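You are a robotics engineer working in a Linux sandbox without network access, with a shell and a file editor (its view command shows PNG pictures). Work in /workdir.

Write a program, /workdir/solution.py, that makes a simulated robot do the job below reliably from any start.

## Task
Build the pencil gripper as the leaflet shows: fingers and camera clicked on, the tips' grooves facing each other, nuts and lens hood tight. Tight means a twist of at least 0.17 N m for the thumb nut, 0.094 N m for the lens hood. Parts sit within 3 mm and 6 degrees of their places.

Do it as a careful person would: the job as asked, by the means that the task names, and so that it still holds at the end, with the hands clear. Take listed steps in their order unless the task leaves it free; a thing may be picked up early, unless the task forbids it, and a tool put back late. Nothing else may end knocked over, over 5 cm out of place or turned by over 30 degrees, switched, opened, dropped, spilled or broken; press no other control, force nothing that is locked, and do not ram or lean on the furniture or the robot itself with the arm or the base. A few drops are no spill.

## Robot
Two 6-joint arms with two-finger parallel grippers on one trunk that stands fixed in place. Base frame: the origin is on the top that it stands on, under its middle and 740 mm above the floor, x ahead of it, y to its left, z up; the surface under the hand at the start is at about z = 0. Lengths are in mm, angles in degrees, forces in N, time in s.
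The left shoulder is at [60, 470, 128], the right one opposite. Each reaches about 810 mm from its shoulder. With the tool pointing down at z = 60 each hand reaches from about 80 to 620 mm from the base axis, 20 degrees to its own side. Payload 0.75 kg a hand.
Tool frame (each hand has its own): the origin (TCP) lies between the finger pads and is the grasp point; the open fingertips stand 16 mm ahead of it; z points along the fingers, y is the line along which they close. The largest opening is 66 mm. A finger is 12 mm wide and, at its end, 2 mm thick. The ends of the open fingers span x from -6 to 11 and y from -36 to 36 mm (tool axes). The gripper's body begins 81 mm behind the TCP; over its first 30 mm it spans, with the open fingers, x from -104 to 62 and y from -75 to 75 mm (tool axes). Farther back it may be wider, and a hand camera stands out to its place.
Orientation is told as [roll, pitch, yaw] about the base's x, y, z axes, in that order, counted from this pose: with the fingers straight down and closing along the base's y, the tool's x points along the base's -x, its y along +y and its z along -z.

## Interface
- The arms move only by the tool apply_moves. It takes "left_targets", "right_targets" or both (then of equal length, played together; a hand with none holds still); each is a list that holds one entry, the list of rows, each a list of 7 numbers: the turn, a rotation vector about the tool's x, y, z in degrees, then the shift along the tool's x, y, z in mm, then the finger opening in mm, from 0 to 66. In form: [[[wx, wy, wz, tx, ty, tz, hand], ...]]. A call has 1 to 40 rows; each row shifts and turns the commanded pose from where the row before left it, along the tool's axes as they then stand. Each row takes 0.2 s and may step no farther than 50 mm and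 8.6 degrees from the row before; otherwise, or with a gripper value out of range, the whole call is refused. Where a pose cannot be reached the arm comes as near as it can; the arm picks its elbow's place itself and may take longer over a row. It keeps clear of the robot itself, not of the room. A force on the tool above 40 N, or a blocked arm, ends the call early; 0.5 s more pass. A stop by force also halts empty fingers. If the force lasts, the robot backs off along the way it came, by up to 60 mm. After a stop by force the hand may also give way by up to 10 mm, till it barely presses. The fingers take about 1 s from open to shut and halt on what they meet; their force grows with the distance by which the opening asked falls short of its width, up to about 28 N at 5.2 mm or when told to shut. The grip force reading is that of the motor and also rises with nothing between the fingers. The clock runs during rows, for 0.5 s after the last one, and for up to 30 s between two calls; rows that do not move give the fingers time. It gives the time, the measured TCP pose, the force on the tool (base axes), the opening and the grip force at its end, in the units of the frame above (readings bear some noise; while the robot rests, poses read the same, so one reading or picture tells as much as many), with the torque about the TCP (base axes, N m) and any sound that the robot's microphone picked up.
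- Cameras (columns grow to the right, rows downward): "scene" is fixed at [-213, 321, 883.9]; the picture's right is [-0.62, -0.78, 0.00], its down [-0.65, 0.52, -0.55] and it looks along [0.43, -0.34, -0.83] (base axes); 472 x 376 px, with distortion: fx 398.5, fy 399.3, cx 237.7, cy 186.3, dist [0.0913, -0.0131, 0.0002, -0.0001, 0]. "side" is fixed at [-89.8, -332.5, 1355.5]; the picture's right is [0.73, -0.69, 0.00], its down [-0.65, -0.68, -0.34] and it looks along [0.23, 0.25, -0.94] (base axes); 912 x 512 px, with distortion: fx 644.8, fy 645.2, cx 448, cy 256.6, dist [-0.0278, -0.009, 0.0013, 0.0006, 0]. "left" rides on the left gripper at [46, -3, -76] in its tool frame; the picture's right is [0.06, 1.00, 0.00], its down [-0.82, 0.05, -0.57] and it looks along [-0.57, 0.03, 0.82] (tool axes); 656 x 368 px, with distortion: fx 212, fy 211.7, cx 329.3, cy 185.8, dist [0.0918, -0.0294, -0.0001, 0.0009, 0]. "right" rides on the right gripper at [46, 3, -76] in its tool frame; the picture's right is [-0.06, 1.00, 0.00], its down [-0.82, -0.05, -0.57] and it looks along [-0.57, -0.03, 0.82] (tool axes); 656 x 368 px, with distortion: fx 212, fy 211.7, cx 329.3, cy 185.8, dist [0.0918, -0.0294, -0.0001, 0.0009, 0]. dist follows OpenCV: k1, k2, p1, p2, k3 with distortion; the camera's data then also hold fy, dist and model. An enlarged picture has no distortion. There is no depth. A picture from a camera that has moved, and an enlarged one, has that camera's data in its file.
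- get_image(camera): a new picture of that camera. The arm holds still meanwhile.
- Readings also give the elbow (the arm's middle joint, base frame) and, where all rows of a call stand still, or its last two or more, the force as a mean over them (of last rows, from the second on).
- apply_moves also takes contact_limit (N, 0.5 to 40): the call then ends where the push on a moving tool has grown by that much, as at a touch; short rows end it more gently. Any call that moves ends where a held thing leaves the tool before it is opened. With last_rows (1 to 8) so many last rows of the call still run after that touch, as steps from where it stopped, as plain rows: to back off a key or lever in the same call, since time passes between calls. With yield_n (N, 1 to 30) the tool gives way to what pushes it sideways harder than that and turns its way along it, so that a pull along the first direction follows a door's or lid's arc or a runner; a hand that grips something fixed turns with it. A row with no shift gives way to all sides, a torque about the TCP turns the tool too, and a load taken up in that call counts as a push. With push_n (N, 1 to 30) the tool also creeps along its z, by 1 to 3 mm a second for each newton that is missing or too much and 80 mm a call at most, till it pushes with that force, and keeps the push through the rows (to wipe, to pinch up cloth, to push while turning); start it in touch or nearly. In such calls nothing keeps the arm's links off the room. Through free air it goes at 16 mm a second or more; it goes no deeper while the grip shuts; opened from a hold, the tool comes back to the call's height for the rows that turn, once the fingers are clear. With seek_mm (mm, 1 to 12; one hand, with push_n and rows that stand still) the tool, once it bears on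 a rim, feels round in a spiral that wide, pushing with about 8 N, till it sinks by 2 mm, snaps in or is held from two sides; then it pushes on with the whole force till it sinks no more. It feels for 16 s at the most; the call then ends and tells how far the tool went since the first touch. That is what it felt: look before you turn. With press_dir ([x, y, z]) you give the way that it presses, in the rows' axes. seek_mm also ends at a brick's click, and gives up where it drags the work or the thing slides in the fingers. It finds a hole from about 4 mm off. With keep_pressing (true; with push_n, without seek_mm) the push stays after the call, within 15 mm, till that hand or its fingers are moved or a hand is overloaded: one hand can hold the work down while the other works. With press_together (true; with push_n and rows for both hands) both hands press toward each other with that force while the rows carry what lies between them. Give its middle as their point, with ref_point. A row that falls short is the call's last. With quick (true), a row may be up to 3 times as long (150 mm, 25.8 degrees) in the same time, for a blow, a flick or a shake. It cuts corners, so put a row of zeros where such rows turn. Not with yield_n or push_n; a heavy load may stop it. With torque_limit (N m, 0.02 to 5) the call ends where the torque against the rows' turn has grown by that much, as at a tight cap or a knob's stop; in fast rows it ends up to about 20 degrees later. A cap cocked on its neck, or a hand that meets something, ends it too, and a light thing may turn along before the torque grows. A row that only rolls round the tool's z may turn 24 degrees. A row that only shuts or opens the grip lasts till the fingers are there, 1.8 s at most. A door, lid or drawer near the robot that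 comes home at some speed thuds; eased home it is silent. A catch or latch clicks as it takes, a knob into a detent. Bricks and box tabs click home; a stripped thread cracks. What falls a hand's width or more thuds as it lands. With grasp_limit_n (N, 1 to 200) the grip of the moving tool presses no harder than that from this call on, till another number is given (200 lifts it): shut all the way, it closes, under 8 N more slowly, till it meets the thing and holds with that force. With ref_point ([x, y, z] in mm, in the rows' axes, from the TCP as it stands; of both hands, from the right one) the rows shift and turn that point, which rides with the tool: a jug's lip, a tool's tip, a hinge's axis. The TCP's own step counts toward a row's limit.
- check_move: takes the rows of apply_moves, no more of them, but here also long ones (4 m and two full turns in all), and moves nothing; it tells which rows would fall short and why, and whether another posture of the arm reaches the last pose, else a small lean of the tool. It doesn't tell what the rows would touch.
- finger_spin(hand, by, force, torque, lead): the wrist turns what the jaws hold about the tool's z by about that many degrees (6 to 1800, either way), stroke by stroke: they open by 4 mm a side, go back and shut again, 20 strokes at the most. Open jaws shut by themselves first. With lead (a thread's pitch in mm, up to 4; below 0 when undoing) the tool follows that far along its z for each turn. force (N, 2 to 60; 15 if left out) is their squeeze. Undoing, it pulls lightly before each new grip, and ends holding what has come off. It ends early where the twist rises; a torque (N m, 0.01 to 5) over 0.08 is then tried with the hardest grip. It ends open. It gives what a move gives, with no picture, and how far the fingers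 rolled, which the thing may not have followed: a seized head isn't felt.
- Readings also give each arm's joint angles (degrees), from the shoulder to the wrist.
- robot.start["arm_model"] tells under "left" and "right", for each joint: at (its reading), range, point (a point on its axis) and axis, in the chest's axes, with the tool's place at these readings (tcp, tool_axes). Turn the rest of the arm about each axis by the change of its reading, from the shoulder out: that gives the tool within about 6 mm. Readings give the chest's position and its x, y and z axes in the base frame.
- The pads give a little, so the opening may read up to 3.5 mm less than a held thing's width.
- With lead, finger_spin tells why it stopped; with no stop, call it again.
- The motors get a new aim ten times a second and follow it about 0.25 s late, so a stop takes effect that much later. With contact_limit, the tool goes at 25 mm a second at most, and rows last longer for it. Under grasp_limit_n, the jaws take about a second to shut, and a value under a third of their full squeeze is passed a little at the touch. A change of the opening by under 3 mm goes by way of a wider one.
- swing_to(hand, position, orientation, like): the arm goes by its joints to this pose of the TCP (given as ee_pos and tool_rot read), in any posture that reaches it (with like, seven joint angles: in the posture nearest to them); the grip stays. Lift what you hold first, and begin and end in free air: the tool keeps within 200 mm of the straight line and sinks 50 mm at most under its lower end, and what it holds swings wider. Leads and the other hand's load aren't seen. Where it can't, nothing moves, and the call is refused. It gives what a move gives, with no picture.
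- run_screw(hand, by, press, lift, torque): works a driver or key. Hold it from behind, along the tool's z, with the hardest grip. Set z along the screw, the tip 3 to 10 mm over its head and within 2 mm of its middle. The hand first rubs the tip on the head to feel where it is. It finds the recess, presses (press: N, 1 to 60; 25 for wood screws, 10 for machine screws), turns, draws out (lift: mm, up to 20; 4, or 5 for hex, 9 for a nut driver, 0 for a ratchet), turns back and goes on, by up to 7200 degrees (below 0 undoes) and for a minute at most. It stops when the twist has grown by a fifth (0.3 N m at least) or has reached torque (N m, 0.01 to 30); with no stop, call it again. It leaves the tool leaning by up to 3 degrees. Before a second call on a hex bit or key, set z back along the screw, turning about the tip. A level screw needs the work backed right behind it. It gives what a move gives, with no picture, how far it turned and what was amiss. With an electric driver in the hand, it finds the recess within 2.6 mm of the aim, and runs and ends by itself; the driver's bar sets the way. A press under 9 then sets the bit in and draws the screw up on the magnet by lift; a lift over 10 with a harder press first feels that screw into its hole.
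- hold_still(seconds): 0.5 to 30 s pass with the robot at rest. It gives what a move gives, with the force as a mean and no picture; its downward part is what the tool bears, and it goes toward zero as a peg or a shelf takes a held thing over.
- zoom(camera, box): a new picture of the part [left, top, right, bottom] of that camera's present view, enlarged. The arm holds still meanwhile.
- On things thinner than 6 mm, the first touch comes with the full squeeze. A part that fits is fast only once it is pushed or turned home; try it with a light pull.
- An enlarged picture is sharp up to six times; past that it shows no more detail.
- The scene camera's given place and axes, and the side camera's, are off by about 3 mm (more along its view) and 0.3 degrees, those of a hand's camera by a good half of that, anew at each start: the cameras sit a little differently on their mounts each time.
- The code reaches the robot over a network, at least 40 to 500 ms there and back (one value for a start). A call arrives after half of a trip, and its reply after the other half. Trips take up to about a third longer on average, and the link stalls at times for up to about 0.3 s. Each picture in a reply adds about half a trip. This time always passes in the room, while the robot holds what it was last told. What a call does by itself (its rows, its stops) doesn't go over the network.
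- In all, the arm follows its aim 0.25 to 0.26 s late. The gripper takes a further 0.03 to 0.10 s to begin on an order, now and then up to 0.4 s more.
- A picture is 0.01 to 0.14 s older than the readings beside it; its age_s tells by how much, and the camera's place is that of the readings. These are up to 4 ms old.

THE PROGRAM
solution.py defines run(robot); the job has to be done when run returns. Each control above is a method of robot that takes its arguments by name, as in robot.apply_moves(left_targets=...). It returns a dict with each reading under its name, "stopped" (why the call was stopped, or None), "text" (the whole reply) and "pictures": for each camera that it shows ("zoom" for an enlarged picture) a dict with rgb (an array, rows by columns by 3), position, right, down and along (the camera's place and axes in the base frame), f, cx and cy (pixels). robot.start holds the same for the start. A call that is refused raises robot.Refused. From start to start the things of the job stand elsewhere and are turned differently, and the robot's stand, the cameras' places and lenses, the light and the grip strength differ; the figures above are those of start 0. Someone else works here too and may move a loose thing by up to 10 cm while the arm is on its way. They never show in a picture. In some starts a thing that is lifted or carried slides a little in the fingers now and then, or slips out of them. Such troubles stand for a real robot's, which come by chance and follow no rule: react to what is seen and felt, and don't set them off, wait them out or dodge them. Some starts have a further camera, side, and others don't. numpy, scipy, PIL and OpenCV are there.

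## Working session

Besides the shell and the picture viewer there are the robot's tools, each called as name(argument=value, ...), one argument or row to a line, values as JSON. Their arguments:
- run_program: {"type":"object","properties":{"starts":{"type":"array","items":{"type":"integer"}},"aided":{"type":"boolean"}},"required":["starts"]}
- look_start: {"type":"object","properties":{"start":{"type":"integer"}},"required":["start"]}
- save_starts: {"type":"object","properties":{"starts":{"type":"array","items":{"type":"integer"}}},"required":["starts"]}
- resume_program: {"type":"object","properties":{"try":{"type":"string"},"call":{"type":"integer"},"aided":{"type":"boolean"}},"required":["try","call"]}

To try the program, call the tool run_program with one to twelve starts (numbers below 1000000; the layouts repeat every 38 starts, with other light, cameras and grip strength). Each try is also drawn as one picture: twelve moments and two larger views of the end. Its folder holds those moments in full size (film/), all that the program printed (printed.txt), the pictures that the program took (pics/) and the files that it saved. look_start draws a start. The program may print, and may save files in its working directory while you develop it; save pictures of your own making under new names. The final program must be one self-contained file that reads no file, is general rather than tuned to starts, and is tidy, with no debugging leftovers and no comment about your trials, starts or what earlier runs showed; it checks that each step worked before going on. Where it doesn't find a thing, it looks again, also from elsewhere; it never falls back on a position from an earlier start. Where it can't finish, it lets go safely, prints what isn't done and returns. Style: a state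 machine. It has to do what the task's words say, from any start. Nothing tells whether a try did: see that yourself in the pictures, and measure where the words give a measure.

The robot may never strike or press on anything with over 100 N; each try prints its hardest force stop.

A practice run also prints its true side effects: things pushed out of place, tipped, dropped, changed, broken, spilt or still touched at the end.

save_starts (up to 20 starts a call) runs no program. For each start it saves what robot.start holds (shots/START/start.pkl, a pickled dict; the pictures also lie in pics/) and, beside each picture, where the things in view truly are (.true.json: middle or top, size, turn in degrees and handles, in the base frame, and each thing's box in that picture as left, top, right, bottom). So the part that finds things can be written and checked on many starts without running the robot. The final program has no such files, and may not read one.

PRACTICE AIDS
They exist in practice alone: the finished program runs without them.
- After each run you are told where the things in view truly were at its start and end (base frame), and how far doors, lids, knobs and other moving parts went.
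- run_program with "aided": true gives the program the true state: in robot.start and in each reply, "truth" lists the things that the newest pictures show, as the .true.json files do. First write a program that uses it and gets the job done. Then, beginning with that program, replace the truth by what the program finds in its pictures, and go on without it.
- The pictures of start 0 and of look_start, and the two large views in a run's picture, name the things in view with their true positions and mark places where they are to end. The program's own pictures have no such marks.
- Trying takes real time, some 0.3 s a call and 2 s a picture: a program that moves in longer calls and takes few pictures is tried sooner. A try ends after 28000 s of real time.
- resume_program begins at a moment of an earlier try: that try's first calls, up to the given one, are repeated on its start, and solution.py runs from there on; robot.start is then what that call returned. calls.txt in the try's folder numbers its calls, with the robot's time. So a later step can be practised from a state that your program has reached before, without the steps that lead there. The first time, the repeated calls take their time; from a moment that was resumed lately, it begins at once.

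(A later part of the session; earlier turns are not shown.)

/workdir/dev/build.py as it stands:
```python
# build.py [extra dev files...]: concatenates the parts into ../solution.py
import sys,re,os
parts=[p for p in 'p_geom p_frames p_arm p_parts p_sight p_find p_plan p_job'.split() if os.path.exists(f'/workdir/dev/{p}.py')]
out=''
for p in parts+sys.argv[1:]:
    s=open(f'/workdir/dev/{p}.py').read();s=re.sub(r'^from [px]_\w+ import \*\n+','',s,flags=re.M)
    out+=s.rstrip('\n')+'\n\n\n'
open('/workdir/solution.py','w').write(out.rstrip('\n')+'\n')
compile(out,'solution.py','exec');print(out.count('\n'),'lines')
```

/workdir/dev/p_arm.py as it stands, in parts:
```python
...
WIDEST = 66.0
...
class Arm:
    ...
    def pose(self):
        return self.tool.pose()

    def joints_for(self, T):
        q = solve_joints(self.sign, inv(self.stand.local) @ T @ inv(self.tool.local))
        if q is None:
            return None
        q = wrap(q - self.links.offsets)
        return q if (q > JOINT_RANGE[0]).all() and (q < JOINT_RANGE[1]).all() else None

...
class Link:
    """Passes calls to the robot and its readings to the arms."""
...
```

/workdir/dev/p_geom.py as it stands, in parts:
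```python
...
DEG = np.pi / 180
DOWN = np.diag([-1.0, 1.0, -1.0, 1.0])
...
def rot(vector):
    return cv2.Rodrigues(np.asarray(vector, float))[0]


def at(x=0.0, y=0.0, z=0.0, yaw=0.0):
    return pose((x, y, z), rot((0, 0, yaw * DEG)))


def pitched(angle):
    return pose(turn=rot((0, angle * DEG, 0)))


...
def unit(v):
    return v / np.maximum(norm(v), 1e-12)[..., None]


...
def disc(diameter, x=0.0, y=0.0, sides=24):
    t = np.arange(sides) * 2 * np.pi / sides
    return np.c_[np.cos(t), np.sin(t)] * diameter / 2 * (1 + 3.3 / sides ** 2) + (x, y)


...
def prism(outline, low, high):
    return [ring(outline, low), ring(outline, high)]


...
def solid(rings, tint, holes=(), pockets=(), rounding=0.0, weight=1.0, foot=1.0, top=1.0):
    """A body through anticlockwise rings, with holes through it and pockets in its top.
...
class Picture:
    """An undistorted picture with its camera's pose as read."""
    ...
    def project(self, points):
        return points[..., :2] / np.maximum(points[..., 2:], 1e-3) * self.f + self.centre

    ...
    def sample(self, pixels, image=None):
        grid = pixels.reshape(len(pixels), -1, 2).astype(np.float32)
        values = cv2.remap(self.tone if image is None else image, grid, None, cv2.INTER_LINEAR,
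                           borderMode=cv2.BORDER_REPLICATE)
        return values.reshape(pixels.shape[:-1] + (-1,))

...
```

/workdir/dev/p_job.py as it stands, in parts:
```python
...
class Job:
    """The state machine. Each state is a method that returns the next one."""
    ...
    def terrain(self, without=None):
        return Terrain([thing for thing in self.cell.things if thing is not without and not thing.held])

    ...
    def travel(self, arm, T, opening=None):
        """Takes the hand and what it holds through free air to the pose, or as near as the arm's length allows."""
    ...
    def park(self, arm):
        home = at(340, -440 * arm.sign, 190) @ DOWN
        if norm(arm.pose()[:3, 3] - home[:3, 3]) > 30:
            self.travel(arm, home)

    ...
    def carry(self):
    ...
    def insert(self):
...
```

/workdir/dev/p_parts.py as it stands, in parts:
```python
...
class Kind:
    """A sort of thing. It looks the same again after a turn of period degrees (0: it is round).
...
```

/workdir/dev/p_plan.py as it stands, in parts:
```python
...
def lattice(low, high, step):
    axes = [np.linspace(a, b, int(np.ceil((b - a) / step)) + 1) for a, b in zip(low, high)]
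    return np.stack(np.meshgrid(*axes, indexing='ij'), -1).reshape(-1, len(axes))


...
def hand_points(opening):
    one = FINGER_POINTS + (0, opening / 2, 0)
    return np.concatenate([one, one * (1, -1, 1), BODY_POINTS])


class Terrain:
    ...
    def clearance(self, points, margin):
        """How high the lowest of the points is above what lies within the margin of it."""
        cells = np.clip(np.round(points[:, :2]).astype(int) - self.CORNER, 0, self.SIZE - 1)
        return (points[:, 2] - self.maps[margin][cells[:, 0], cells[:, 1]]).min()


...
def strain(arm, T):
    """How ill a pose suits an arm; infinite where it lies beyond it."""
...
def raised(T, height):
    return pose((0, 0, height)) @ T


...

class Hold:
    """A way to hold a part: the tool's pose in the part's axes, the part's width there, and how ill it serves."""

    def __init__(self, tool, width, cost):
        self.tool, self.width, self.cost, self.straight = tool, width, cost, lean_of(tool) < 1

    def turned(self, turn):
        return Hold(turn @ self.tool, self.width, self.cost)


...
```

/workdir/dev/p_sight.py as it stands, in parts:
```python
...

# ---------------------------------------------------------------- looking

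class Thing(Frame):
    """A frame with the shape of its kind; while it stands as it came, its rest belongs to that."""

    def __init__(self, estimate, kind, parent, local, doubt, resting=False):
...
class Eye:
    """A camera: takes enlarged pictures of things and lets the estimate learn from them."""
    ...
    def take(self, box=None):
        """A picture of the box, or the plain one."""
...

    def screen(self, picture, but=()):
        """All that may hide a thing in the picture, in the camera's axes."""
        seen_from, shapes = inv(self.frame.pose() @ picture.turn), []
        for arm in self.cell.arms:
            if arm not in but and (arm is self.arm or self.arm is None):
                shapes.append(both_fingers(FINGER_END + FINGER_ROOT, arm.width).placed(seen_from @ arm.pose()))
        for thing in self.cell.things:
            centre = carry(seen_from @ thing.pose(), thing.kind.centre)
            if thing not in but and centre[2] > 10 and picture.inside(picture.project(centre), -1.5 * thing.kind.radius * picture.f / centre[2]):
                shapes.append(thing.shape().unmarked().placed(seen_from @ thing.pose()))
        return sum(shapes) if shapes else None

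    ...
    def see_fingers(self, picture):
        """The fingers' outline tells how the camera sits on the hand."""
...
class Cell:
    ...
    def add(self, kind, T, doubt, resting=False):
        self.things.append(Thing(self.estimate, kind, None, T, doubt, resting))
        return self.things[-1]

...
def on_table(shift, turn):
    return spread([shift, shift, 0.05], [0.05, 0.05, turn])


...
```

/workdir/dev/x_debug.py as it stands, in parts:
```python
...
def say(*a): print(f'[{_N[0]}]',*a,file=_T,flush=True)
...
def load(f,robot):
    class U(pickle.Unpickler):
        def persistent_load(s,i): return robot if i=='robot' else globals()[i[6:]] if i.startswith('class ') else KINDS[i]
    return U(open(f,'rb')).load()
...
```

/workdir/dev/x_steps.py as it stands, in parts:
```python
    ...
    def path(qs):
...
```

View /tmp/v.png

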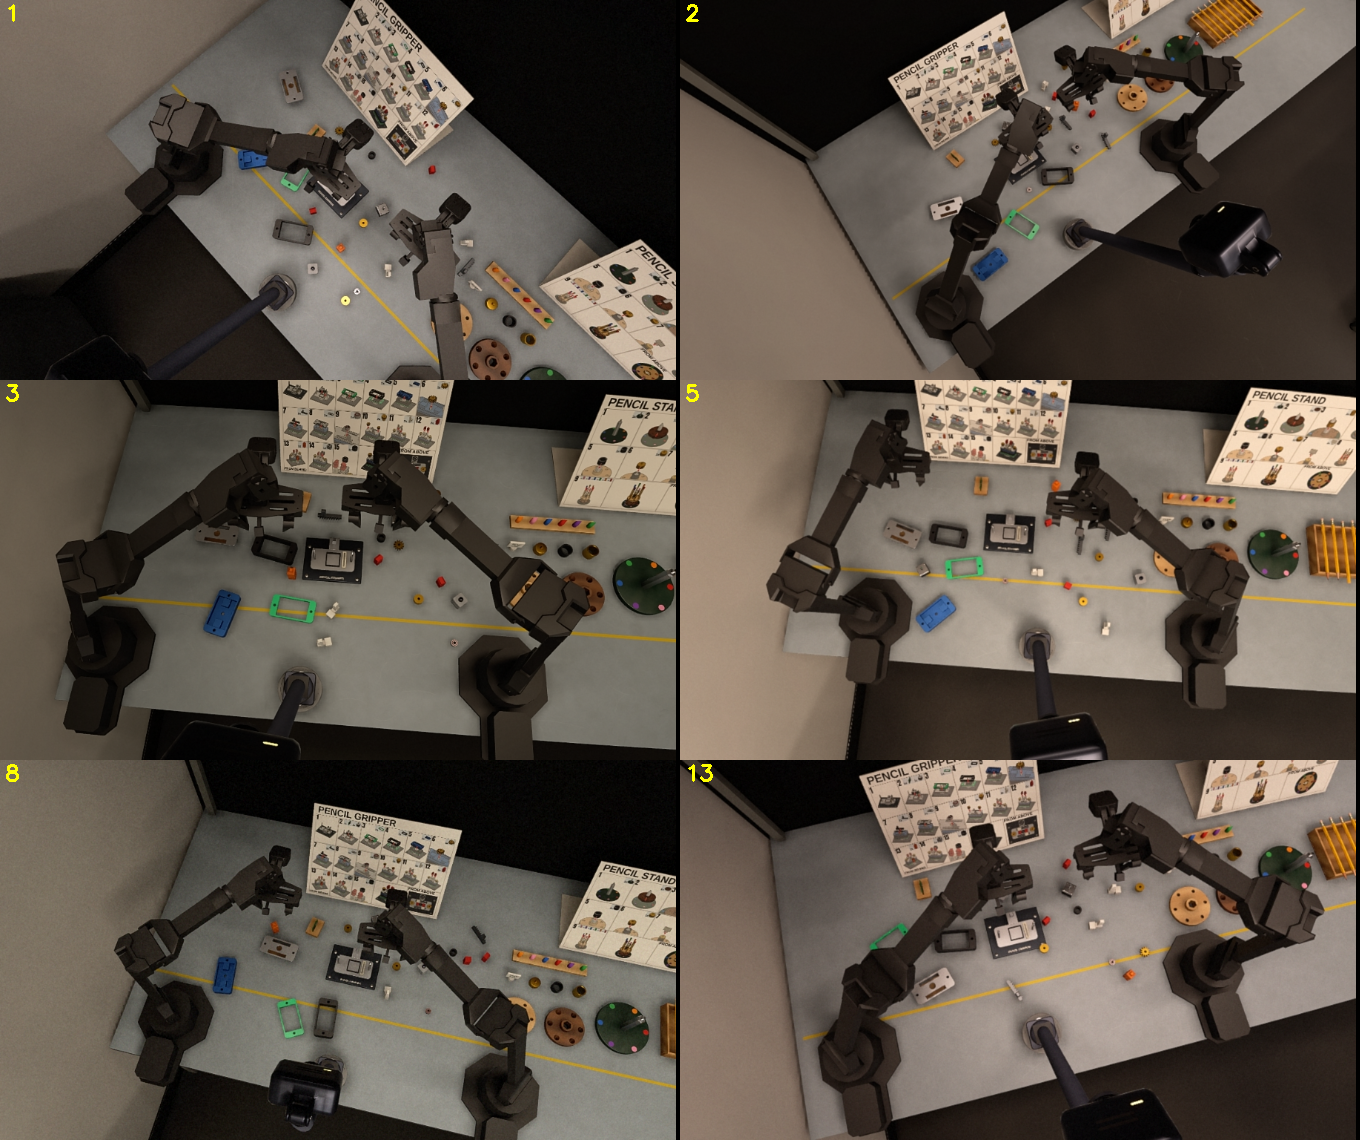

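```bash
cd /workdir/dev
python - <<'E'
s=open('p_sight.py').read()
s=s.replace('''    def screen(self, picture, but=()):''','''    def panorama(self):
        """One sharp picture of the whole strip that the hand's camera sees clear of the fingers."""
        (width, height), f = STRIP, 760.0
        turn = self.arm.mount[:3, :3] @ np.eye(3)
        along = turn.T @ SIGHT
        turn = rot(unit(np.cross((0, 0, 1), along)) * np.arccos(along[2]))
        rays = np.dstack([*np.meshgrid(np.arange(width) - width / 2 + 0.5, np.arange(height) - height / 2 + 0.5),
                          np.full((height, width), f)]) @ turn.T
        total, weights = 0, 0
        for left in (20, 206, 392):
            tile = self.take([left, 0, left + 244, 137])
            pixels = tile.project(rays @ tile.turn[:3, :3])
            weight = np.exp(np.minimum(pixels, tile.size - pixels).min(-1, keepdims=True).clip(-300, 60) / 8)
            total, weights = total + weight * tile.sample(pixels, tile.rgb), weights + weight
        picture = Picture(dict(rgb=(total / weights).astype(np.uint8), f=f, cx=width / 2, cy=height / 2, position=np.zeros(3),
                               right=turn[:, 0], down=turn[:, 1], along=turn[:, 2]))
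        picture.turn = pose(turn=turn)
        return picture

    def screen(self, picture, but=()):''')
s=s.replace('''# ---------------------------------------------------------------- looking
''','''# ---------------------------------------------------------------- looking

LENS, SIGHT, STRIP = np.array([46.6, 0, -75.9]), unit(np.array([-0.155, 0, 1])), (1320, 350)

''')
open('p_sight.py','w').write(s)
s=open('p_plan.py').read()
s=s.replace('''class Hold:''','''def viewpoint(arm, spot, distance, terrain, yaws=(0,), lowest=0.0):
    """The cost and the tool's pose of the most upright view of the spot that the arm can take."""
    options, points = [], hand_points(WIDEST)
    for yaw in yaws:
        for lean, tilt in lattice((-42, -30), (42, 30), 6):
            T = at(yaw=yaw) @ pose(turn=rot((tilt * DEG, 0, 0))) @ DOWN @ pitched(lean)
            slant = np.arccos(-T[2, :3] @ SIGHT) / DEG
            options.append(((slant / 15) ** 2 + (tilt / 15) ** 2, pose(spot - carry(T, LENS + distance * SIGHT)) @ T))
    best = np.inf, None
    for cost, T in sorted(options, key=lambda option: option[0]):
        if cost < best[0] and T[2, 3] >= lowest:
            cost += strain(arm, T)
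            if cost < best[0] and terrain.clearance(carry(T, points), 12) > 25:
                best = cost, T
    return best


class Hold:''')
open('p_plan.py','w').write(s)
s=open('p_job.py').read()
s=s.replace("home = at(340, -440 * arm.sign, 190) @ DOWN","home = at(380, -440 * arm.sign, 285) @ DOWN")
open('p_job.py','w').write(s)
E
cat > x_rec.py <<'E'
from x_debug import *
REC=[]
_c2=Link.call
def call(self,name,**k):
    r=_c2(self,name,**k);REC.append((name,k,r));return r
Link.call=call
def survey(self):
    c=self.cell
    c.add(Kind('pole',solid(prism(disc(110),0,900),'black'),360),at(0,0,0),on_table(1,1))
    for a in c.arms: a.eye.see_fingers(a.eye.take([200,95,456,239]))
    for a in c.arms:
        self.travel(a,raised(a.pose(),290-a.pose()[2,3]));self.park(a)
    for a in c.arms:
        for x in (540,420,300,180,60):
            cost,T=viewpoint(a,np.array([x,-230*a.sign,0]),380,self.terrain(),lowest=275)
            say('view',a.side,x,cost,T[:3,3],T[:3,2])
            self.travel(a,T);p=a.eye.panorama();cv2.imwrite(f'pan_{a.side}_{x}.jpg',p.rgb[...,::-1])
        self.park(a)
    if hasattr(c.link.robot,'check_move'):
        try: say(c.link.robot.check_move(right_targets=[[[0,0,0,200,100,230,66],[0,0,0,60,0,0,66]]]))
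        except Exception as e: say(e)
    pickle.dump((c.link.robot.start,REC),open('rec.pkl','wb'))
Job.survey=survey
E
cat fake.py; python build.py x_debug x_rec; cd /tmp && mkdir -p fk && cd fk && python - <<'E'
import sys;sys.path.insert(0,'/workdir/dev')
import pickle,numpy as np
from p_job import *
class R: start=pickle.load(open('/workdir/shots/0/start.pkl','rb'))
j=Job(R);c=j.cell
c.add(Kind('pole',solid(prism(disc(110),0,900),'black'),360),at(0,0,0),on_table(1,1))
np.set_printoptions(precision=2,suppress=True)
for a in c.arms:
  for x in (540,420,300,180,60):
    cost,T=viewpoint(a,np.array([x,-230*a.sign,0]),380,j.terrain(),lowest=275);print(x,round(cost,2),T[:3,3],T[:3,2],a.joints_for(T))
E
```

```text
# crude stand-in robot, to catch slips of the pen before a real try
import sys,pickle,os,runpy;sys.path.insert(0,'/workdir/dev')
from p_arm import *
class Fake:
    class Refused(Exception): pass
    def __init__(s):
        s.start=pickle.load(open('/workdir/shots/0/start.pkl','rb'));s.r={k:v for k,v in s.start.items() if k!='pictures'};s.r['stopped']=None;s.r['text']=''
        s.T={a:at(60,-470*g,128.2)@linkage(g,np.delete(s.r[a+'_joint angles'],2))[0] for a,g in(('left',-1),('right',1))}
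    def out(s):
        for a,g in(('left',-1),('right',1)):
            q=solve_joints(g,inv(at(60,-470*g,128.2))@s.T[a]);q=q-JOINT_LAG.mean(0);T=at(60,-470*g,128.2)@linkage(g,q)[0]
            s.r[a+'_joint angles']=np.insert(q,2,0);s.r[a+'_ee_pos']=T[:3,3];s.r[a+'_tool_rot']=Rotation.from_matrix((T@DOWN)[:3,:3]).as_euler('xyz',degrees=True);s.r[a+'_mean force']=[0,0,0]
        return dict(s.r)
    def apply_moves(s,**k):
        for a in s.T:
            for row in k.get(a+'_targets',[[]])[0]:
                assert norm(np.array(row[:3]))<8.6 and norm(np.array(row[3:6]))<50
                s.T[a]=twisted(s.T[a],np.r_[row[3:6],np.array(row[:3])*DEG]);s.r[a+'_gripper_width']=row[6]
        return s.out()
    def swing_to(s,**k): return s.out()
    finger_spin=hold_still=swing_to
    def pic(s,c):
        p=dict(s.start['pictures'][c])
        if c in s.T:
            T0=pose(s.start[c+'_ee_pos'],Rotation.from_euler('xyz',s.start[c+'_tool_rot'],degrees=True).as_matrix())@DOWN;D=(s.T[c]@inv(T0))[:3,:3]
            for k in('right','down','along'): p[k]=D@p[k]
        return p
    def get_image(s,camera): return {'pictures':{camera:s.pic(camera)}}
    def zoom(s,camera,box): return {'pictures':{'zoom':s.pic(camera)}}
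os.chdir('/tmp/fake');runpy.run_path('/workdir/solution.py')['run'](Fake());print('ran')
1684 lines
540 2.24 [466.35 260.38 289.06] [ 0.21 -0.1  -0.97] [27.41 11.92 63.79 -0.28 90.89 28.  ]
420 0.67 [408.4  261.32 297.97] [ 0.   -0.1  -0.99] [ 28.33   9.3   64.82   5.42 102.97  29.68]
300 0.04 [319.78 230.   299.19] [-0.1   0.   -0.99] [ 40.53   3.66  72.02   4.12 108.83  41.71]
180 0.05 [199.78 230.   299.19] [-0.1   0.   -0.99] [ 56.2  -12.03  89.73   5.17 105.59  57.45]
60 0.38 [ 79.78 198.73 297.55] [-0.1   0.1  -0.99] [ 82.07 -11.01  89.24   5.4  108.46  83.8 ]
540 2.24 [ 466.35 -260.38  289.06] [ 0.21  0.1  -0.97] [27.41 11.92 63.79 -0.28 90.89 28.  ]
420 0.67 [ 408.4  -261.32  297.97] [ 0.    0.1  -0.99] [ 28.33   9.3   64.82   5.42 102.97  29.68]
300 0.04 [ 319.78 -230.    299.19] [-0.1   0.   -0.99] [ 40.53   3.66  72.02   4.12 108.83  41.71]
180 0.05 [ 199.78 -230.    299.19] [-0.1   0.   -0.99] [ 56.2  -12.03  89.73   5.17 105.59  57.45]
60 0.38 [  79.78 -198.73  297.55] [-0.1  -0.1  -0.99] [ 82.07 -11.01  89.24   5.4  108.46  83.8 ]
```

run_program(
  starts=[1,2,3,4,5,6,7,8,9,10],
  aided=true,
)

```text
start 1: the program ran to its end; ended at 51 s after 51 calls; force stops 0; side effects: none; picture: runs/022_start1/film.png
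truly, at the start (base frame, mm): gripper motor middle [371.0, -40.0, 28.0], turned -112.0 degrees; driver board middle [392.0, 264.0, 18.0], turned -84.0 degrees; light ring middle [274.0, 216.0, 4.0], turned -164.0 degrees; motor shell middle [142.0, 93.0, 12.0], turned 125.0 degrees; jaw guide middle [216.0, 333.0, 8.0], turned -36.0 degrees; pinion middle [455.0, 222.0, 5.0], turned -174.0 degrees; slotted cover middle [449.0, 432.0, 15.0], turned -119.0 degrees; ball bearing middle [157.0, -151.0, 5.0], turned 178.0 degrees; toothed jaw middle [425.0, -322.0, 17.0], turned 0.0 degrees; grooved tip middle [225.0, 98.0, 15.0], turned -119.0 degrees; toothed jaw middle [379.0, -229.0, 17.0], turned 162.0 degrees; grooved tip middle [563.0, -60.0, 15.0], turned 139.0 degrees; camera post middle [207.0, -34.0, 25.0], turned -97.0 degrees; thumb nut middle [117.0, -145.0, 12.0], turned -51.0 degrees; gripper finger middle [474.0, -274.0, 26.0], turned -138.0 degrees; thumb nut middle [303.0, -29.0, 12.0], turned 10.0 degrees
truly, at the end (base frame, mm): gripper motor middle [371.0, -40.0, 28.0], turned -112.0 degrees; driver board middle [392.0, 264.0, 18.0], turned -84.0 degrees; light ring middle [274.0, 216.0, 4.0], turned -164.0 degrees; motor shell middle [142.0, 93.0, 12.0], turned 125.0 degrees; jaw guide middle [216.0, 333.0, 8.0], turned -36.0 degrees; pinion middle [455.0, 222.0, 5.0], turned -174.0 degrees; slotted cover middle [449.0, 432.0, 15.0], turned -119.0 degrees; ball bearing middle [157.0, -151.0, 5.0], turned 178.0 degrees; toothed jaw middle [425.0, -322.0, 17.0], turned 0.0 degrees; grooved tip middle [225.0, 98.0, 15.0], turned -119.0 degrees; toothed jaw middle [379.0, -229.0, 17.0], turned 162.0 degrees; grooved tip middle [563.0, -60.0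, 15.0], turned 139.0 degrees; camera post middle [207.0, -34.0, 25.0], turned -97.0 degrees; thumb nut middle [117.0, -145.0, 12.0], turned -51.0 degrees; gripper finger middle [474.0, -274.0, 26.0], turned -138.0 degrees; thumb nut middle [303.0, -29.0, 12.0], turned 10.0 degrees

start 2: the program ran to its end; ended at 61 s after 51 calls; force stops 0; side effects: none; picture: runs/022_start2/film.png
truly, at the start (base frame, mm): gripper motor middle [455.0, -32.0, 28.0], turned -49.0 degrees; driver board middle [466.0, 185.0, 18.0], turned -79.0 degrees; light ring middle [138.0, 130.0, 4.0], turned -159.0 degrees; motor shell middle [202.0, -69.0, 12.0], turned -122.0 degrees; jaw guide middle [91.0, 291.0, 8.0], turned 93.0 degrees; pinion middle [435.0, 34.0, 5.0], turned 74.0 degrees; slotted cover middle [327.0, 304.0, 15.0], turned -108.0 degrees; ball bearing middle [220.0, 39.0, 5.0], turned 40.0 degrees; toothed jaw middle [348.0, -219.0, 17.0], turned -179.0 degrees; grooved tip middle [318.0, -320.0, 15.0], turned -1.0 degrees; toothed jaw middle [207.0, -295.0, 17.0], turned 164.0 degrees; grooved tip middle [455.0, -251.0, 15.0], turned 37.0 degrees; camera post middle [377.0, -287.0, 25.0], turned -46.0 degrees; thumb nut middle [367.0, -155.0, 12.0], turned 42.0 degrees; gripper finger middle [424.0, -190.0, 26.0], turned -144.0 degrees; thumb nut middle [536.0, -363.0, 12.0], turned 56.0 degrees
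truly, at the end (base frame, mm): gripper motor middle [455.0, -32.0, 28.0], turned -49.0 degrees; driver board middle [466.0, 185.0, 18.0], turned -79.0 degrees; light ring middle [138.0, 130.0, 4.0], turned -159.0 degrees; motor shell middle [202.0, -69.0, 12.0], turned -122.0 degrees; jaw guide middle [91.0, 291.0, 8.0], turned 93.0 degrees; pinion middle [435.0, 34.0, 5.0], turned 74.0 degrees; slotted cover middle [327.0, 304.0, 15.0], turned -108.0 degrees; ball bearing middle [220.0, 39.0, 5.0], turned 40.0 degrees; toothed jaw middle [348.0, -219.0, 17.0], turned -179.0 degrees; grooved tip middle [318.0, -320.0, 15.0], turned -1.0 degrees; toothed jaw middle [207.0, -295.0, 17.0], turned 164.0 degrees; grooved tip middle [455.0, -251.0, 15.0], turned 37.0 degrees; camera post middle [377.0, -287.0, 25.0], turned -46.0 degrees; thumb nut middle [367.0, -155.0, 12.0], turned 42.0 degrees; gripper finger middle [424.0, -190.0, 26.0], turned -144.0 degrees; thumb nut middle [536.0, -363.0, 12.0], turned 56.0 degrees

start 3: the program ran to its end; ended at 55 s after 51 calls; force stops 0; side effects: none; picture: runs/022_start3/film.png
truly, at the start (base frame, mm): gripper motor middle [449.0, -210.0, 28.0], turned -180.0 degrees; driver board middle [490.0, 48.0, 18.0], turned -100.0 degrees; light ring middle [192.0, 40.0, 4.0], turned -96.0 degrees; motor shell middle [344.0, 103.0, 12.0], turned -102.0 degrees; jaw guide middle [166.0, 211.0, 8.0], turned -14.0 degrees; pinion middle [383.0, -217.0, 5.0], turned 95.0 degrees; slotted cover middle [374.0, 258.0, 15.0], turned -94.0 degrees; ball bearing middle [137.0, -357.0, 5.0], turned -49.0 degrees; toothed jaw middle [451.0, -31.0, 17.0], turned -91.0 degrees; grooved tip middle [287.0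, -324.0, 15.0], turned 118.0 degrees; toothed jaw middle [397.0, -446.0, 17.0], turned 76.0 degrees; grooved tip middle [335.0, -165.0, 15.0], turned -136.0 degrees; camera post middle [279.0, 50.0, 25.0], turned -2.0 degrees; thumb nut middle [533.0, -312.0, 12.0], turned 2.0 degrees; gripper finger middle [113.0, -45.0, 26.0], turned -163.0 degrees; thumb nut middle [236.0, -268.0, 12.0], turned 24.0 degrees
truly, at the end (base frame, mm): gripper motor middle [449.0, -210.0, 28.0], turned -180.0 degrees; driver board middle [490.0, 48.0, 18.0], turned -100.0 degrees; light ring middle [192.0, 40.0, 4.0], turned -96.0 degrees; motor shell middle [344.0, 103.0, 12.0], turned -102.0 degrees; jaw guide middle [166.0, 211.0, 8.0], turned -14.0 degrees; pinion middle [383.0, -217.0, 5.0], turned 95.0 degrees; slotted cover middle [374.0, 258.0, 15.0], turned -94.0 degrees; ball bearing middle [137.0, -357.0, 5.0], turned -49.0 degrees; toothed jaw middle [451.0, -31.0, 17.0], turned -91.0 degrees; grooved tip middle [287.0, -324.0, 15.0], turned 118.0 degrees; toothed jaw middle [397.0, -446.0, 17.0], turned 76.0 degrees; grooved tip middle [335.0, -165.0, 15.0], turned -136.0 degrees; camera post middle [279.0, 50.0, 25.0], turned -2.0 degrees; thumb nut middle [533.0, -312.0, 12.0], turned 2.0 degrees; gripper finger middle [113.0, -45.0, 26.0], turned -163.0 degrees; thumb nut middle [236.0, -268.0, 12.0], turned 24.0 degrees

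start 4: the program ran to its end; ended at 55 s after 51 calls; force stops 0; side effects: none; picture: runs/022_start4/film.png
truly, at the start (base frame, mm): gripper motor middle [227.0, -81.0, 28.0], turned -69.0 degrees; driver board middle [423.0, 131.0, 18.0], turned -114.0 degrees; light ring middle [17.0, 316.0, 4.0], turned -73.0 degrees; motor shell middle [330.0, -88.0, 12.0], turned -11.0 degrees; jaw guide middle [481.0, 369.0, 8.0], turned 30.0 degrees; pinion middle [236.0, -165.0, 5.0], turned -122.0 degrees; slotted cover middle [291.0, 304.0, 15.0], turned -64.0 degrees; ball bearing middle [409.0, 52.0, 5.0], turned 114.0 degrees; toothed jaw middle [442.0, -80.0, 17.0], turned 91.0 degrees; grooved tip middle [359.0, 14.0, 15.0], turned 115.0 degrees; toothed jaw middle [340.0, -168.0, 17.0], turned 1.0 degrees; grooved tip middle [408.0, -278.0, 15.0], turned -146.0 degrees; camera post middle [462.0, -152.0, 25.0], turned 61.0 degrees; thumb nut middle [307.0, 172.0, 12.0], turned 69.0 degrees; gripper finger middle [103.0, 76.0, 26.0], turned 179.0 degrees; thumb nut middle [183.0, 98.0, 12.0], turned -172.0 degrees
truly, at the end (base frame, mm): gripper motor middle [227.0, -81.0, 28.0], turned -69.0 degrees; driver board middle [423.0, 131.0, 18.0], turned -114.0 degrees; light ring middle [17.0, 316.0, 4.0], turned -73.0 degrees; motor shell middle [330.0, -88.0, 12.0], turned -11.0 degrees; jaw guide middle [481.0, 369.0, 8.0], turned 30.0 degrees; pinion middle [236.0, -165.0, 5.0], turned -122.0 degrees; slotted cover middle [291.0, 304.0, 15.0], turned -64.0 degrees; ball bearing middle [409.0, 52.0, 5.0], turned 114.0 degrees; toothed jaw middle [442.0, -80.0, 17.0], turned 91.0 degrees; grooved tip middle [359.0, 14.0, 15.0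], turned 115.0 degrees; toothed jaw middle [340.0, -168.0, 17.0], turned 1.0 degrees; grooved tip middle [408.0, -278.0, 15.0], turned -146.0 degrees; camera post middle [462.0, -152.0, 25.0], turned 61.0 degrees; thumb nut middle [307.0, 172.0, 12.0], turned 69.0 degrees; gripper finger middle [103.0, 76.0, 26.0], turned 179.0 degrees; thumb nut middle [183.0, 98.0, 12.0], turned -172.0 degrees

start 5: the program ran to its end; ended at 53 s after 51 calls; force stops 0; side effects: none; picture: runs/022_start5/film.png
truly, at the start (base frame, mm): gripper motor middle [194.0, 344.0, 28.0], turned 122.0 degrees; driver board middle [473.0, 198.0, 18.0], turned -90.0 degrees; light ring middle [212.0, 226.0, 4.0], turned 101.0 degrees; motor shell middle [305.0, 281.0, 12.0], turned -96.0 degrees; jaw guide middle [71.0, 294.0, 8.0], turned -46.0 degrees; pinion middle [392.0, -102.0, 5.0], turned -102.0 degrees; slotted cover middle [300.0, 420.0, 15.0], turned -108.0 degrees; ball bearing middle [181.0, 102.0, 5.0], turned 150.0 degrees; toothed jaw middle [309.0, -113.0, 17.0], turned 174.0 degrees; grooved tip middle [178.0, -81.0, 15.0], turned -24.0 degrees; toothed jaw middle [359.0, -197.0, 17.0], turned 171.0 degrees; grooved tip middle [367.0, -14.0, 15.0], turned -151.0 degrees; camera post middle [483.0, -31.0, 25.0], turned 53.0 degrees; thumb nut middle [270.0, -169.0, 12.0], turned 121.0 degrees; gripper finger middle [212.0, 10.0, 26.0], turned -175.0 degrees; thumb nut middle [135.0, -126.0, 12.0], turned 104.0 degrees
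truly, at the end (base frame, mm): gripper motor middle [194.0, 344.0, 28.0], turned 122.0 degrees; driver board middle [473.0, 198.0, 18.0], turned -90.0 degrees; light ring middle [212.0, 226.0, 4.0], turned 101.0 degrees; motor shell middle [305.0, 281.0, 12.0], turned -96.0 degrees; jaw guide middle [71.0, 294.0, 8.0], turned -46.0 degrees; pinion middle [392.0, -102.0, 5.0], turned -102.0 degrees; slotted cover middle [300.0, 420.0, 15.0], turned -108.0 degrees; ball bearing middle [181.0, 102.0, 5.0], turned 150.0 degrees; toothed jaw middle [309.0, -113.0, 17.0], turned 174.0 degrees; grooved tip middle [178.0, -81.0, 15.0], turned -24.0 degrees; toothed jaw middle [359.0, -197.0, 17.0], turned 171.0 degrees; grooved tip middle [367.0, -14.0, 15.0], turned -151.0 degrees; camera post middle [483.0, -31.0, 25.0], turned 53.0 degrees; thumb nut middle [270.0, -169.0, 12.0], turned 121.0 degrees; gripper finger middle [212.0, 10.0, 26.0], turned -175.0 degrees; thumb nut middle [135.0, -126.0, 12.0], turned 104.0 degrees

start 6: the program ran to its end; ended at 65 s after 51 calls; force stops 0; side effects: none; picture: runs/022_start6/film.png
truly, at the start (base frame, mm): gripper motor middle [395.0, -83.0, 28.0], turned -5.0 degrees; driver board middle [397.0, 116.0, 18.0], turned -84.0 degrees; light ring middle [493.0, 276.0, 4.0], turned 143.0 degrees; motor shell middle [255.0, 103.0, 12.0], turned 157.0 degrees; jaw guide middle [124.0, 323.0, 8.0], turned -97.0 degrees; pinion middle [179.0, -338.0, 5.0], turned 44.0 degrees; slotted cover middle [290.0, 232.0, 15.0], turned -76.0 degrees; ball bearing middle [72.0, -98.0, 5.0], turned -73.0 degrees; toothed jaw middle [245.0, -273.0, 17.0], turned 31.0 degrees; grooved tip middle [57.0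, -329.0, 15.0], turned 158.0 degrees; toothed jaw middle [372.0, -187.0, 17.0], turned -79.0 degrees; grooved tip middle [327.0, -388.0, 15.0], turned -103.0 degrees; camera post middle [118.0, -94.0, 25.0], turned -87.0 degrees; thumb nut middle [419.0, -206.0, 12.0], turned -22.0 degrees; gripper finger middle [203.0, -211.0, 26.0], turned -175.0 degrees; thumb nut middle [162.0, -94.0, 12.0], turned 158.0 degrees
truly, at the end (base frame, mm): gripper motor middle [395.0, -83.0, 28.0], turned -5.0 degrees; driver board middle [397.0, 116.0, 18.0], turned -84.0 degrees; light ring middle [493.0, 276.0, 4.0], turned 143.0 degrees; motor shell middle [255.0, 103.0, 12.0], turned 157.0 degrees; jaw guide middle [124.0, 323.0, 8.0], turned -97.0 degrees; pinion middle [179.0, -338.0, 5.0], turned 44.0 degrees; slotted cover middle [290.0, 232.0, 15.0], turned -76.0 degrees; ball bearing middle [72.0, -98.0, 5.0], turned -73.0 degrees; toothed jaw middle [245.0, -273.0, 17.0], turned 31.0 degrees; grooved tip middle [57.0, -329.0, 15.0], turned 158.0 degrees; toothed jaw middle [372.0, -187.0, 17.0], turned -79.0 degrees; grooved tip middle [327.0, -388.0, 15.0], turned -103.0 degrees; camera post middle [118.0, -94.0, 25.0], turned -87.0 degrees; thumb nut middle [419.0, -206.0, 12.0], turned -22.0 degrees; gripper finger middle [203.0, -211.0, 26.0], turned -175.0 degrees; thumb nut middle [162.0, -94.0, 12.0], turned 158.0 degrees

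start 7: the program ran to its end; ended at 66 s after 51 calls; force stops 0; side effects: none; picture: runs/022_start7/film.png
truly, at the start (base frame, mm): gripper motor middle [410.0, -108.0, 28.0], turned 31.0 degrees; driver board middle [336.0, 137.0, 18.0], turned -79.0 degrees; light ring middle [125.0, 28.0, 4.0], turned -61.0 degrees; motor shell middle [108.0, 199.0, 12.0], turned 30.0 degrees; jaw guide middle [537.0, 311.0, 8.0], turned 27.0 degrees; pinion middle [364.0, -169.0, 5.0], turned -1.0 degrees; slotted cover middle [334.0, 267.0, 15.0], turned -69.0 degrees; ball bearing middle [210.0, 51.0, 5.0], turned -26.0 degrees; toothed jaw middle [134.0, -331.0, 17.0], turned 178.0 degrees; grooved tip middle [386.0, -216.0, 15.0], turned 55.0 degrees; toothed jaw middle [211.0, -92.0, 17.0], turned 156.0 degrees; grooved tip middle [438.0, -413.0, 15.0], turned 68.0 degrees; camera post middle [207.0, -239.0, 25.0], turned -33.0 degrees; thumb nut middle [411.0, 85.0, 12.0], turned 126.0 degrees; gripper finger middle [313.0, -194.0, 26.0], turned -166.0 degrees; thumb nut middle [101.0, -244.0, 12.0], turned -49.0 degrees
truly, at the end (base frame, mm): gripper motor middle [410.0, -108.0, 28.0], turned 31.0 degrees; driver board middle [336.0, 137.0, 18.0], turned -79.0 degrees; light ring middle [125.0, 28.0, 4.0], turned -61.0 degrees; motor shell middle [108.0, 199.0, 12.0], turned 30.0 degrees; jaw guide middle [537.0, 311.0, 8.0], turned 27.0 degrees; pinion middle [364.0, -169.0, 5.0], turned -1.0 degrees; slotted cover middle [334.0, 267.0, 15.0], turned -69.0 degrees; ball bearing middle [210.0, 51.0, 5.0], turned -26.0 degrees; toothed jaw middle [134.0, -331.0, 17.0], turned 178.0 degrees; grooved tip middle [386.0, -216.0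, 15.0], turned 55.0 degrees; toothed jaw middle [211.0, -92.0, 17.0], turned 156.0 degrees; grooved tip middle [438.0, -413.0, 15.0], turned 68.0 degrees; camera post middle [207.0, -239.0, 25.0], turned -33.0 degrees; thumb nut middle [411.0, 85.0, 12.0], turned 126.0 degrees; gripper finger middle [313.0, -194.0, 26.0], turned -166.0 degrees; thumb nut middle [101.0, -244.0, 12.0], turned -49.0 degrees

start 8: the program ran to its end; ended at 57 s after 51 calls; force stops 0; side effects: none; picture: runs/022_start8/film.png
truly, at the start (base frame, mm): gripper motor middle [486.0, -38.0, 28.0], turned 118.0 degrees; driver board middle [427.0, 145.0, 18.0], turned -101.0 degrees; light ring middle [132.0, 145.0, 4.0], turned -152.0 degrees; motor shell middle [153.0, 45.0, 12.0], turned 4.0 degrees; jaw guide middle [212.0, 369.0, 8.0], turned -172.0 degrees; pinion middle [291.0, -357.0, 5.0], turned 99.0 degrees; slotted cover middle [330.0, 233.0, 15.0], turned -96.0 degrees; ball bearing middle [243.0, -240.0, 5.0], turned 114.0 degrees; toothed jaw middle [437.0, -221.0, 17.0], turned -134.0 degrees; grooved tip middle [444.0, -382.0, 15.0], turned 60.0 degrees; toothed jaw middle [519.0, -355.0, 17.0], turned 41.0 degrees; grooved tip middle [421.0, -328.0, 15.0], turned 9.0 degrees; camera post middle [392.0, 263.0, 25.0], turned -144.0 degrees; thumb nut middle [441.0, 44.0, 12.0], turned 25.0 degrees; gripper finger middle [418.0, -97.0, 26.0], turned 15.0 degrees; thumb nut middle [353.0, -124.0, 12.0], turned -62.0 degrees
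truly, at the end (base frame, mm): gripper motor middle [486.0, -38.0, 28.0], turned 118.0 degrees; driver board middle [427.0, 145.0, 18.0], turned -101.0 degrees; light ring middle [132.0, 145.0, 4.0], turned -152.0 degrees; motor shell middle [153.0, 45.0, 12.0], turned 4.0 degrees; jaw guide middle [212.0, 369.0, 8.0], turned -172.0 degrees; pinion middle [291.0, -357.0, 5.0], turned 99.0 degrees; slotted cover middle [330.0, 233.0, 15.0], turned -96.0 degrees; ball bearing middle [243.0, -240.0, 5.0], turned 114.0 degrees; toothed jaw middle [437.0, -221.0, 17.0], turned -134.0 degrees; grooved tip middle [444.0, -382.0, 15.0], turned 60.0 degrees; toothed jaw middle [519.0, -355.0, 17.0], turned 41.0 degrees; grooved tip middle [421.0, -328.0, 15.0], turned 9.0 degrees; camera post middle [392.0, 263.0, 25.0], turned -144.0 degrees; thumb nut middle [441.0, 44.0, 12.0], turned 25.0 degrees; gripper finger middle [418.0, -97.0, 26.0], turned 15.0 degrees; thumb nut middle [353.0, -124.0, 12.0], turned -62.0 degrees

start 9: the program ran to its end; ended at 55 s after 51 calls; force stops 0; side effects: none; picture: runs/022_start9/film.png
truly, at the start (base frame, mm): gripper motor middle [216.0, -71.0, 28.0], turned -115.0 degrees; driver board middle [518.0, 128.0, 18.0], turned -72.0 degrees; light ring middle [269.0, 162.0, 4.0], turned 26.0 degrees; motor shell middle [172.0, 36.0, 12.0], turned -155.0 degrees; jaw guide middle [165.0, 309.0, 8.0], turned -5.0 degrees; pinion middle [411.0, 144.0, 5.0], turned -88.0 degrees; slotted cover middle [399.0, 320.0, 15.0], turned -82.0 degrees; ball bearing middle [199.0, -196.0, 5.0], turned -101.0 degrees; toothed jaw middle [528.0, -24.0, 17.0], turned 105.0 degrees; grooved tip middle [421.0,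 -374.0, 15.0], turned 153.0 degrees; toothed jaw middle [435.0, -266.0, 17.0], turned 91.0 degrees; grooved tip middle [375.0, -109.0, 15.0], turned 51.0 degrees; camera post middle [510.0, -228.0, 25.0], turned -151.0 degrees; thumb nut middle [292.0, -342.0, 12.0], turned -132.0 degrees; gripper finger middle [363.0, -179.0, 26.0], turned -31.0 degrees; thumb nut middle [397.0, 34.0, 12.0], turned -174.0 degrees
truly, at the end (base frame, mm): gripper motor middle [216.0, -71.0, 28.0], turned -115.0 degrees; driver board middle [518.0, 128.0, 18.0], turned -72.0 degrees; light ring middle [269.0, 162.0, 4.0], turned 26.0 degrees; motor shell middle [172.0, 36.0, 12.0], turned -155.0 degrees; jaw guide middle [165.0, 309.0, 8.0], turned -5.0 degrees; pinion middle [411.0, 144.0, 5.0], turned -88.0 degrees; slotted cover middle [399.0, 320.0, 15.0], turned -82.0 degrees; ball bearing middle [199.0, -196.0, 5.0], turned -101.0 degrees; toothed jaw middle [528.0, -24.0, 17.0], turned 105.0 degrees; grooved tip middle [421.0, -374.0, 15.0], turned 153.0 degrees; toothed jaw middle [435.0, -266.0, 17.0], turned 91.0 degrees; grooved tip middle [375.0, -109.0, 15.0], turned 51.0 degrees; camera post middle [510.0, -228.0, 25.0], turned -151.0 degrees; thumb nut middle [292.0, -342.0, 12.0], turned -132.0 degrees; gripper finger middle [363.0, -179.0, 26.0], turned -31.0 degrees; thumb nut middle [397.0, 34.0, 12.0], turned -174.0 degrees

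start 10: the program ran to its end; ended at 64 s after 51 calls; force stops 0; side effects: none; picture: runs/022_start10/film.png
truly, at the start (base frame, mm): gripper motor middle [186.0, 83.0, 28.0], turned 58.0 degrees; driver board middle [491.0, 129.0, 18.0], turned -101.0 degrees; light ring middle [344.0, 112.0, 4.0], turned 69.0 degrees; motor shell middle [466.0, -23.0, 12.0], turned 37.0 degrees; jaw guide middle [45.0, 187.0, 8.0], turned 151.0 degrees; pinion middle [217.0, -38.0, 5.0], turned 0.0 degrees; slotted cover middle [321.0, 262.0, 15.0], turned -61.0 degrees; ball bearing middle [480.0, 73.0, 5.0], turned -85.0 degrees; toothed jaw middle [513.0, -333.0, 17.0], turned 122.0 degrees; grooved tip middle [400.0, -164.0, 15.0], turned 79.0 degrees; toothed jaw middle [145.0, -30.0, 17.0], turned -14.0 degrees; grooved tip middle [484.0, -162.0, 15.0], turned 40.0 degrees; camera post middle [282.0, -206.0, 25.0], turned -58.0 degrees; thumb nut middle [388.0, -208.0, 12.0], turned -86.0 degrees; gripper finger middle [97.0, -314.0, 26.0], turned 45.0 degrees; thumb nut middle [331.0, -350.0, 12.0], turned 152.0 degrees
truly, at the end (base frame, mm): gripper motor middle [186.0, 83.0, 28.0], turned 58.0 degrees; driver board middle [491.0, 129.0, 18.0], turned -101.0 degrees; light ring middle [344.0, 112.0, 4.0], turned 69.0 degrees; motor shell middle [466.0, -23.0, 12.0], turned 37.0 degrees; jaw guide middle [45.0, 187.0, 8.0], turned 151.0 degrees; pinion middle [217.0, -38.0, 5.0], turned 0.0 degrees; slotted cover middle [321.0, 262.0, 15.0], turned -61.0 degrees; ball bearing middle [480.0, 73.0, 5.0], turned -85.0 degrees; toothed jaw middle [513.0, -333.0, 17.0], turned 122.0 degrees; grooved tip middle [400.0, -164.0, 15.0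], turned 79.0 degrees; toothed jaw middle [145.0, -30.0, 17.0], turned -14.0 degrees; grooved tip middle [484.0, -162.0, 15.0], turned 40.0 degrees; camera post middle [282.0, -206.0, 25.0], turned -58.0 degrees; thumb nut middle [388.0, -208.0, 12.0], turned -86.0 degrees; gripper finger middle [97.0, -314.0, 26.0], turned 45.0 degrees; thumb nut middle [331.0, -350.0, 12.0], turned 152.0 degrees
```

```bash
cd /workdir/dev; grep -A3 "pictures\|check\|\[51\]" ../runs/022_start1/trace.txt | tail -3 | cut -c1-700; python - <<'E'
import cv2,numpy as np
d='/workdir/runs/022_start4/'
ims=[cv2.imread(d+f'pan_{s}_{x}.jpg') for s,x in [('left',540),('left',420),('left',60),('right',540),('right',300)]]
cv2.imwrite('/tmp/v.png',np.vstack(ims))
E
```

```text
[50] {'stopped': None, 'text': "right hand would fall short: row 2 (row 2: the arm would meet the robot's body; short by 43.0 mm and 0.0 degrees; no clear posture reaches the last pose from here)", 'right hand would fall short': "row 2 (row 2: the arm would meet the robot's body; short by 43.0 mm and 0.0 degrees; no clear posture reaches the last pose from here)", 'truth': [{'name': 'gripper motor', 'centre': [371.0, -40.0, 28.0], 'size': [30.0, 30.0, 56.0], 'yaw': -112.0, 'tilt': 0, 'foot_top_z': [0.0, 56.0]}, {'name': 'driver board', 'centre': [392.0, 264.0, 18.0], 'size': [6.0, 36.0, 26.0], 'yaw': -84.0, 'tilt': 0, 'foot_top_z': [5.0, 31.0]}, {'name': 'light ring', 'centre': [274.0, 216.0
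```

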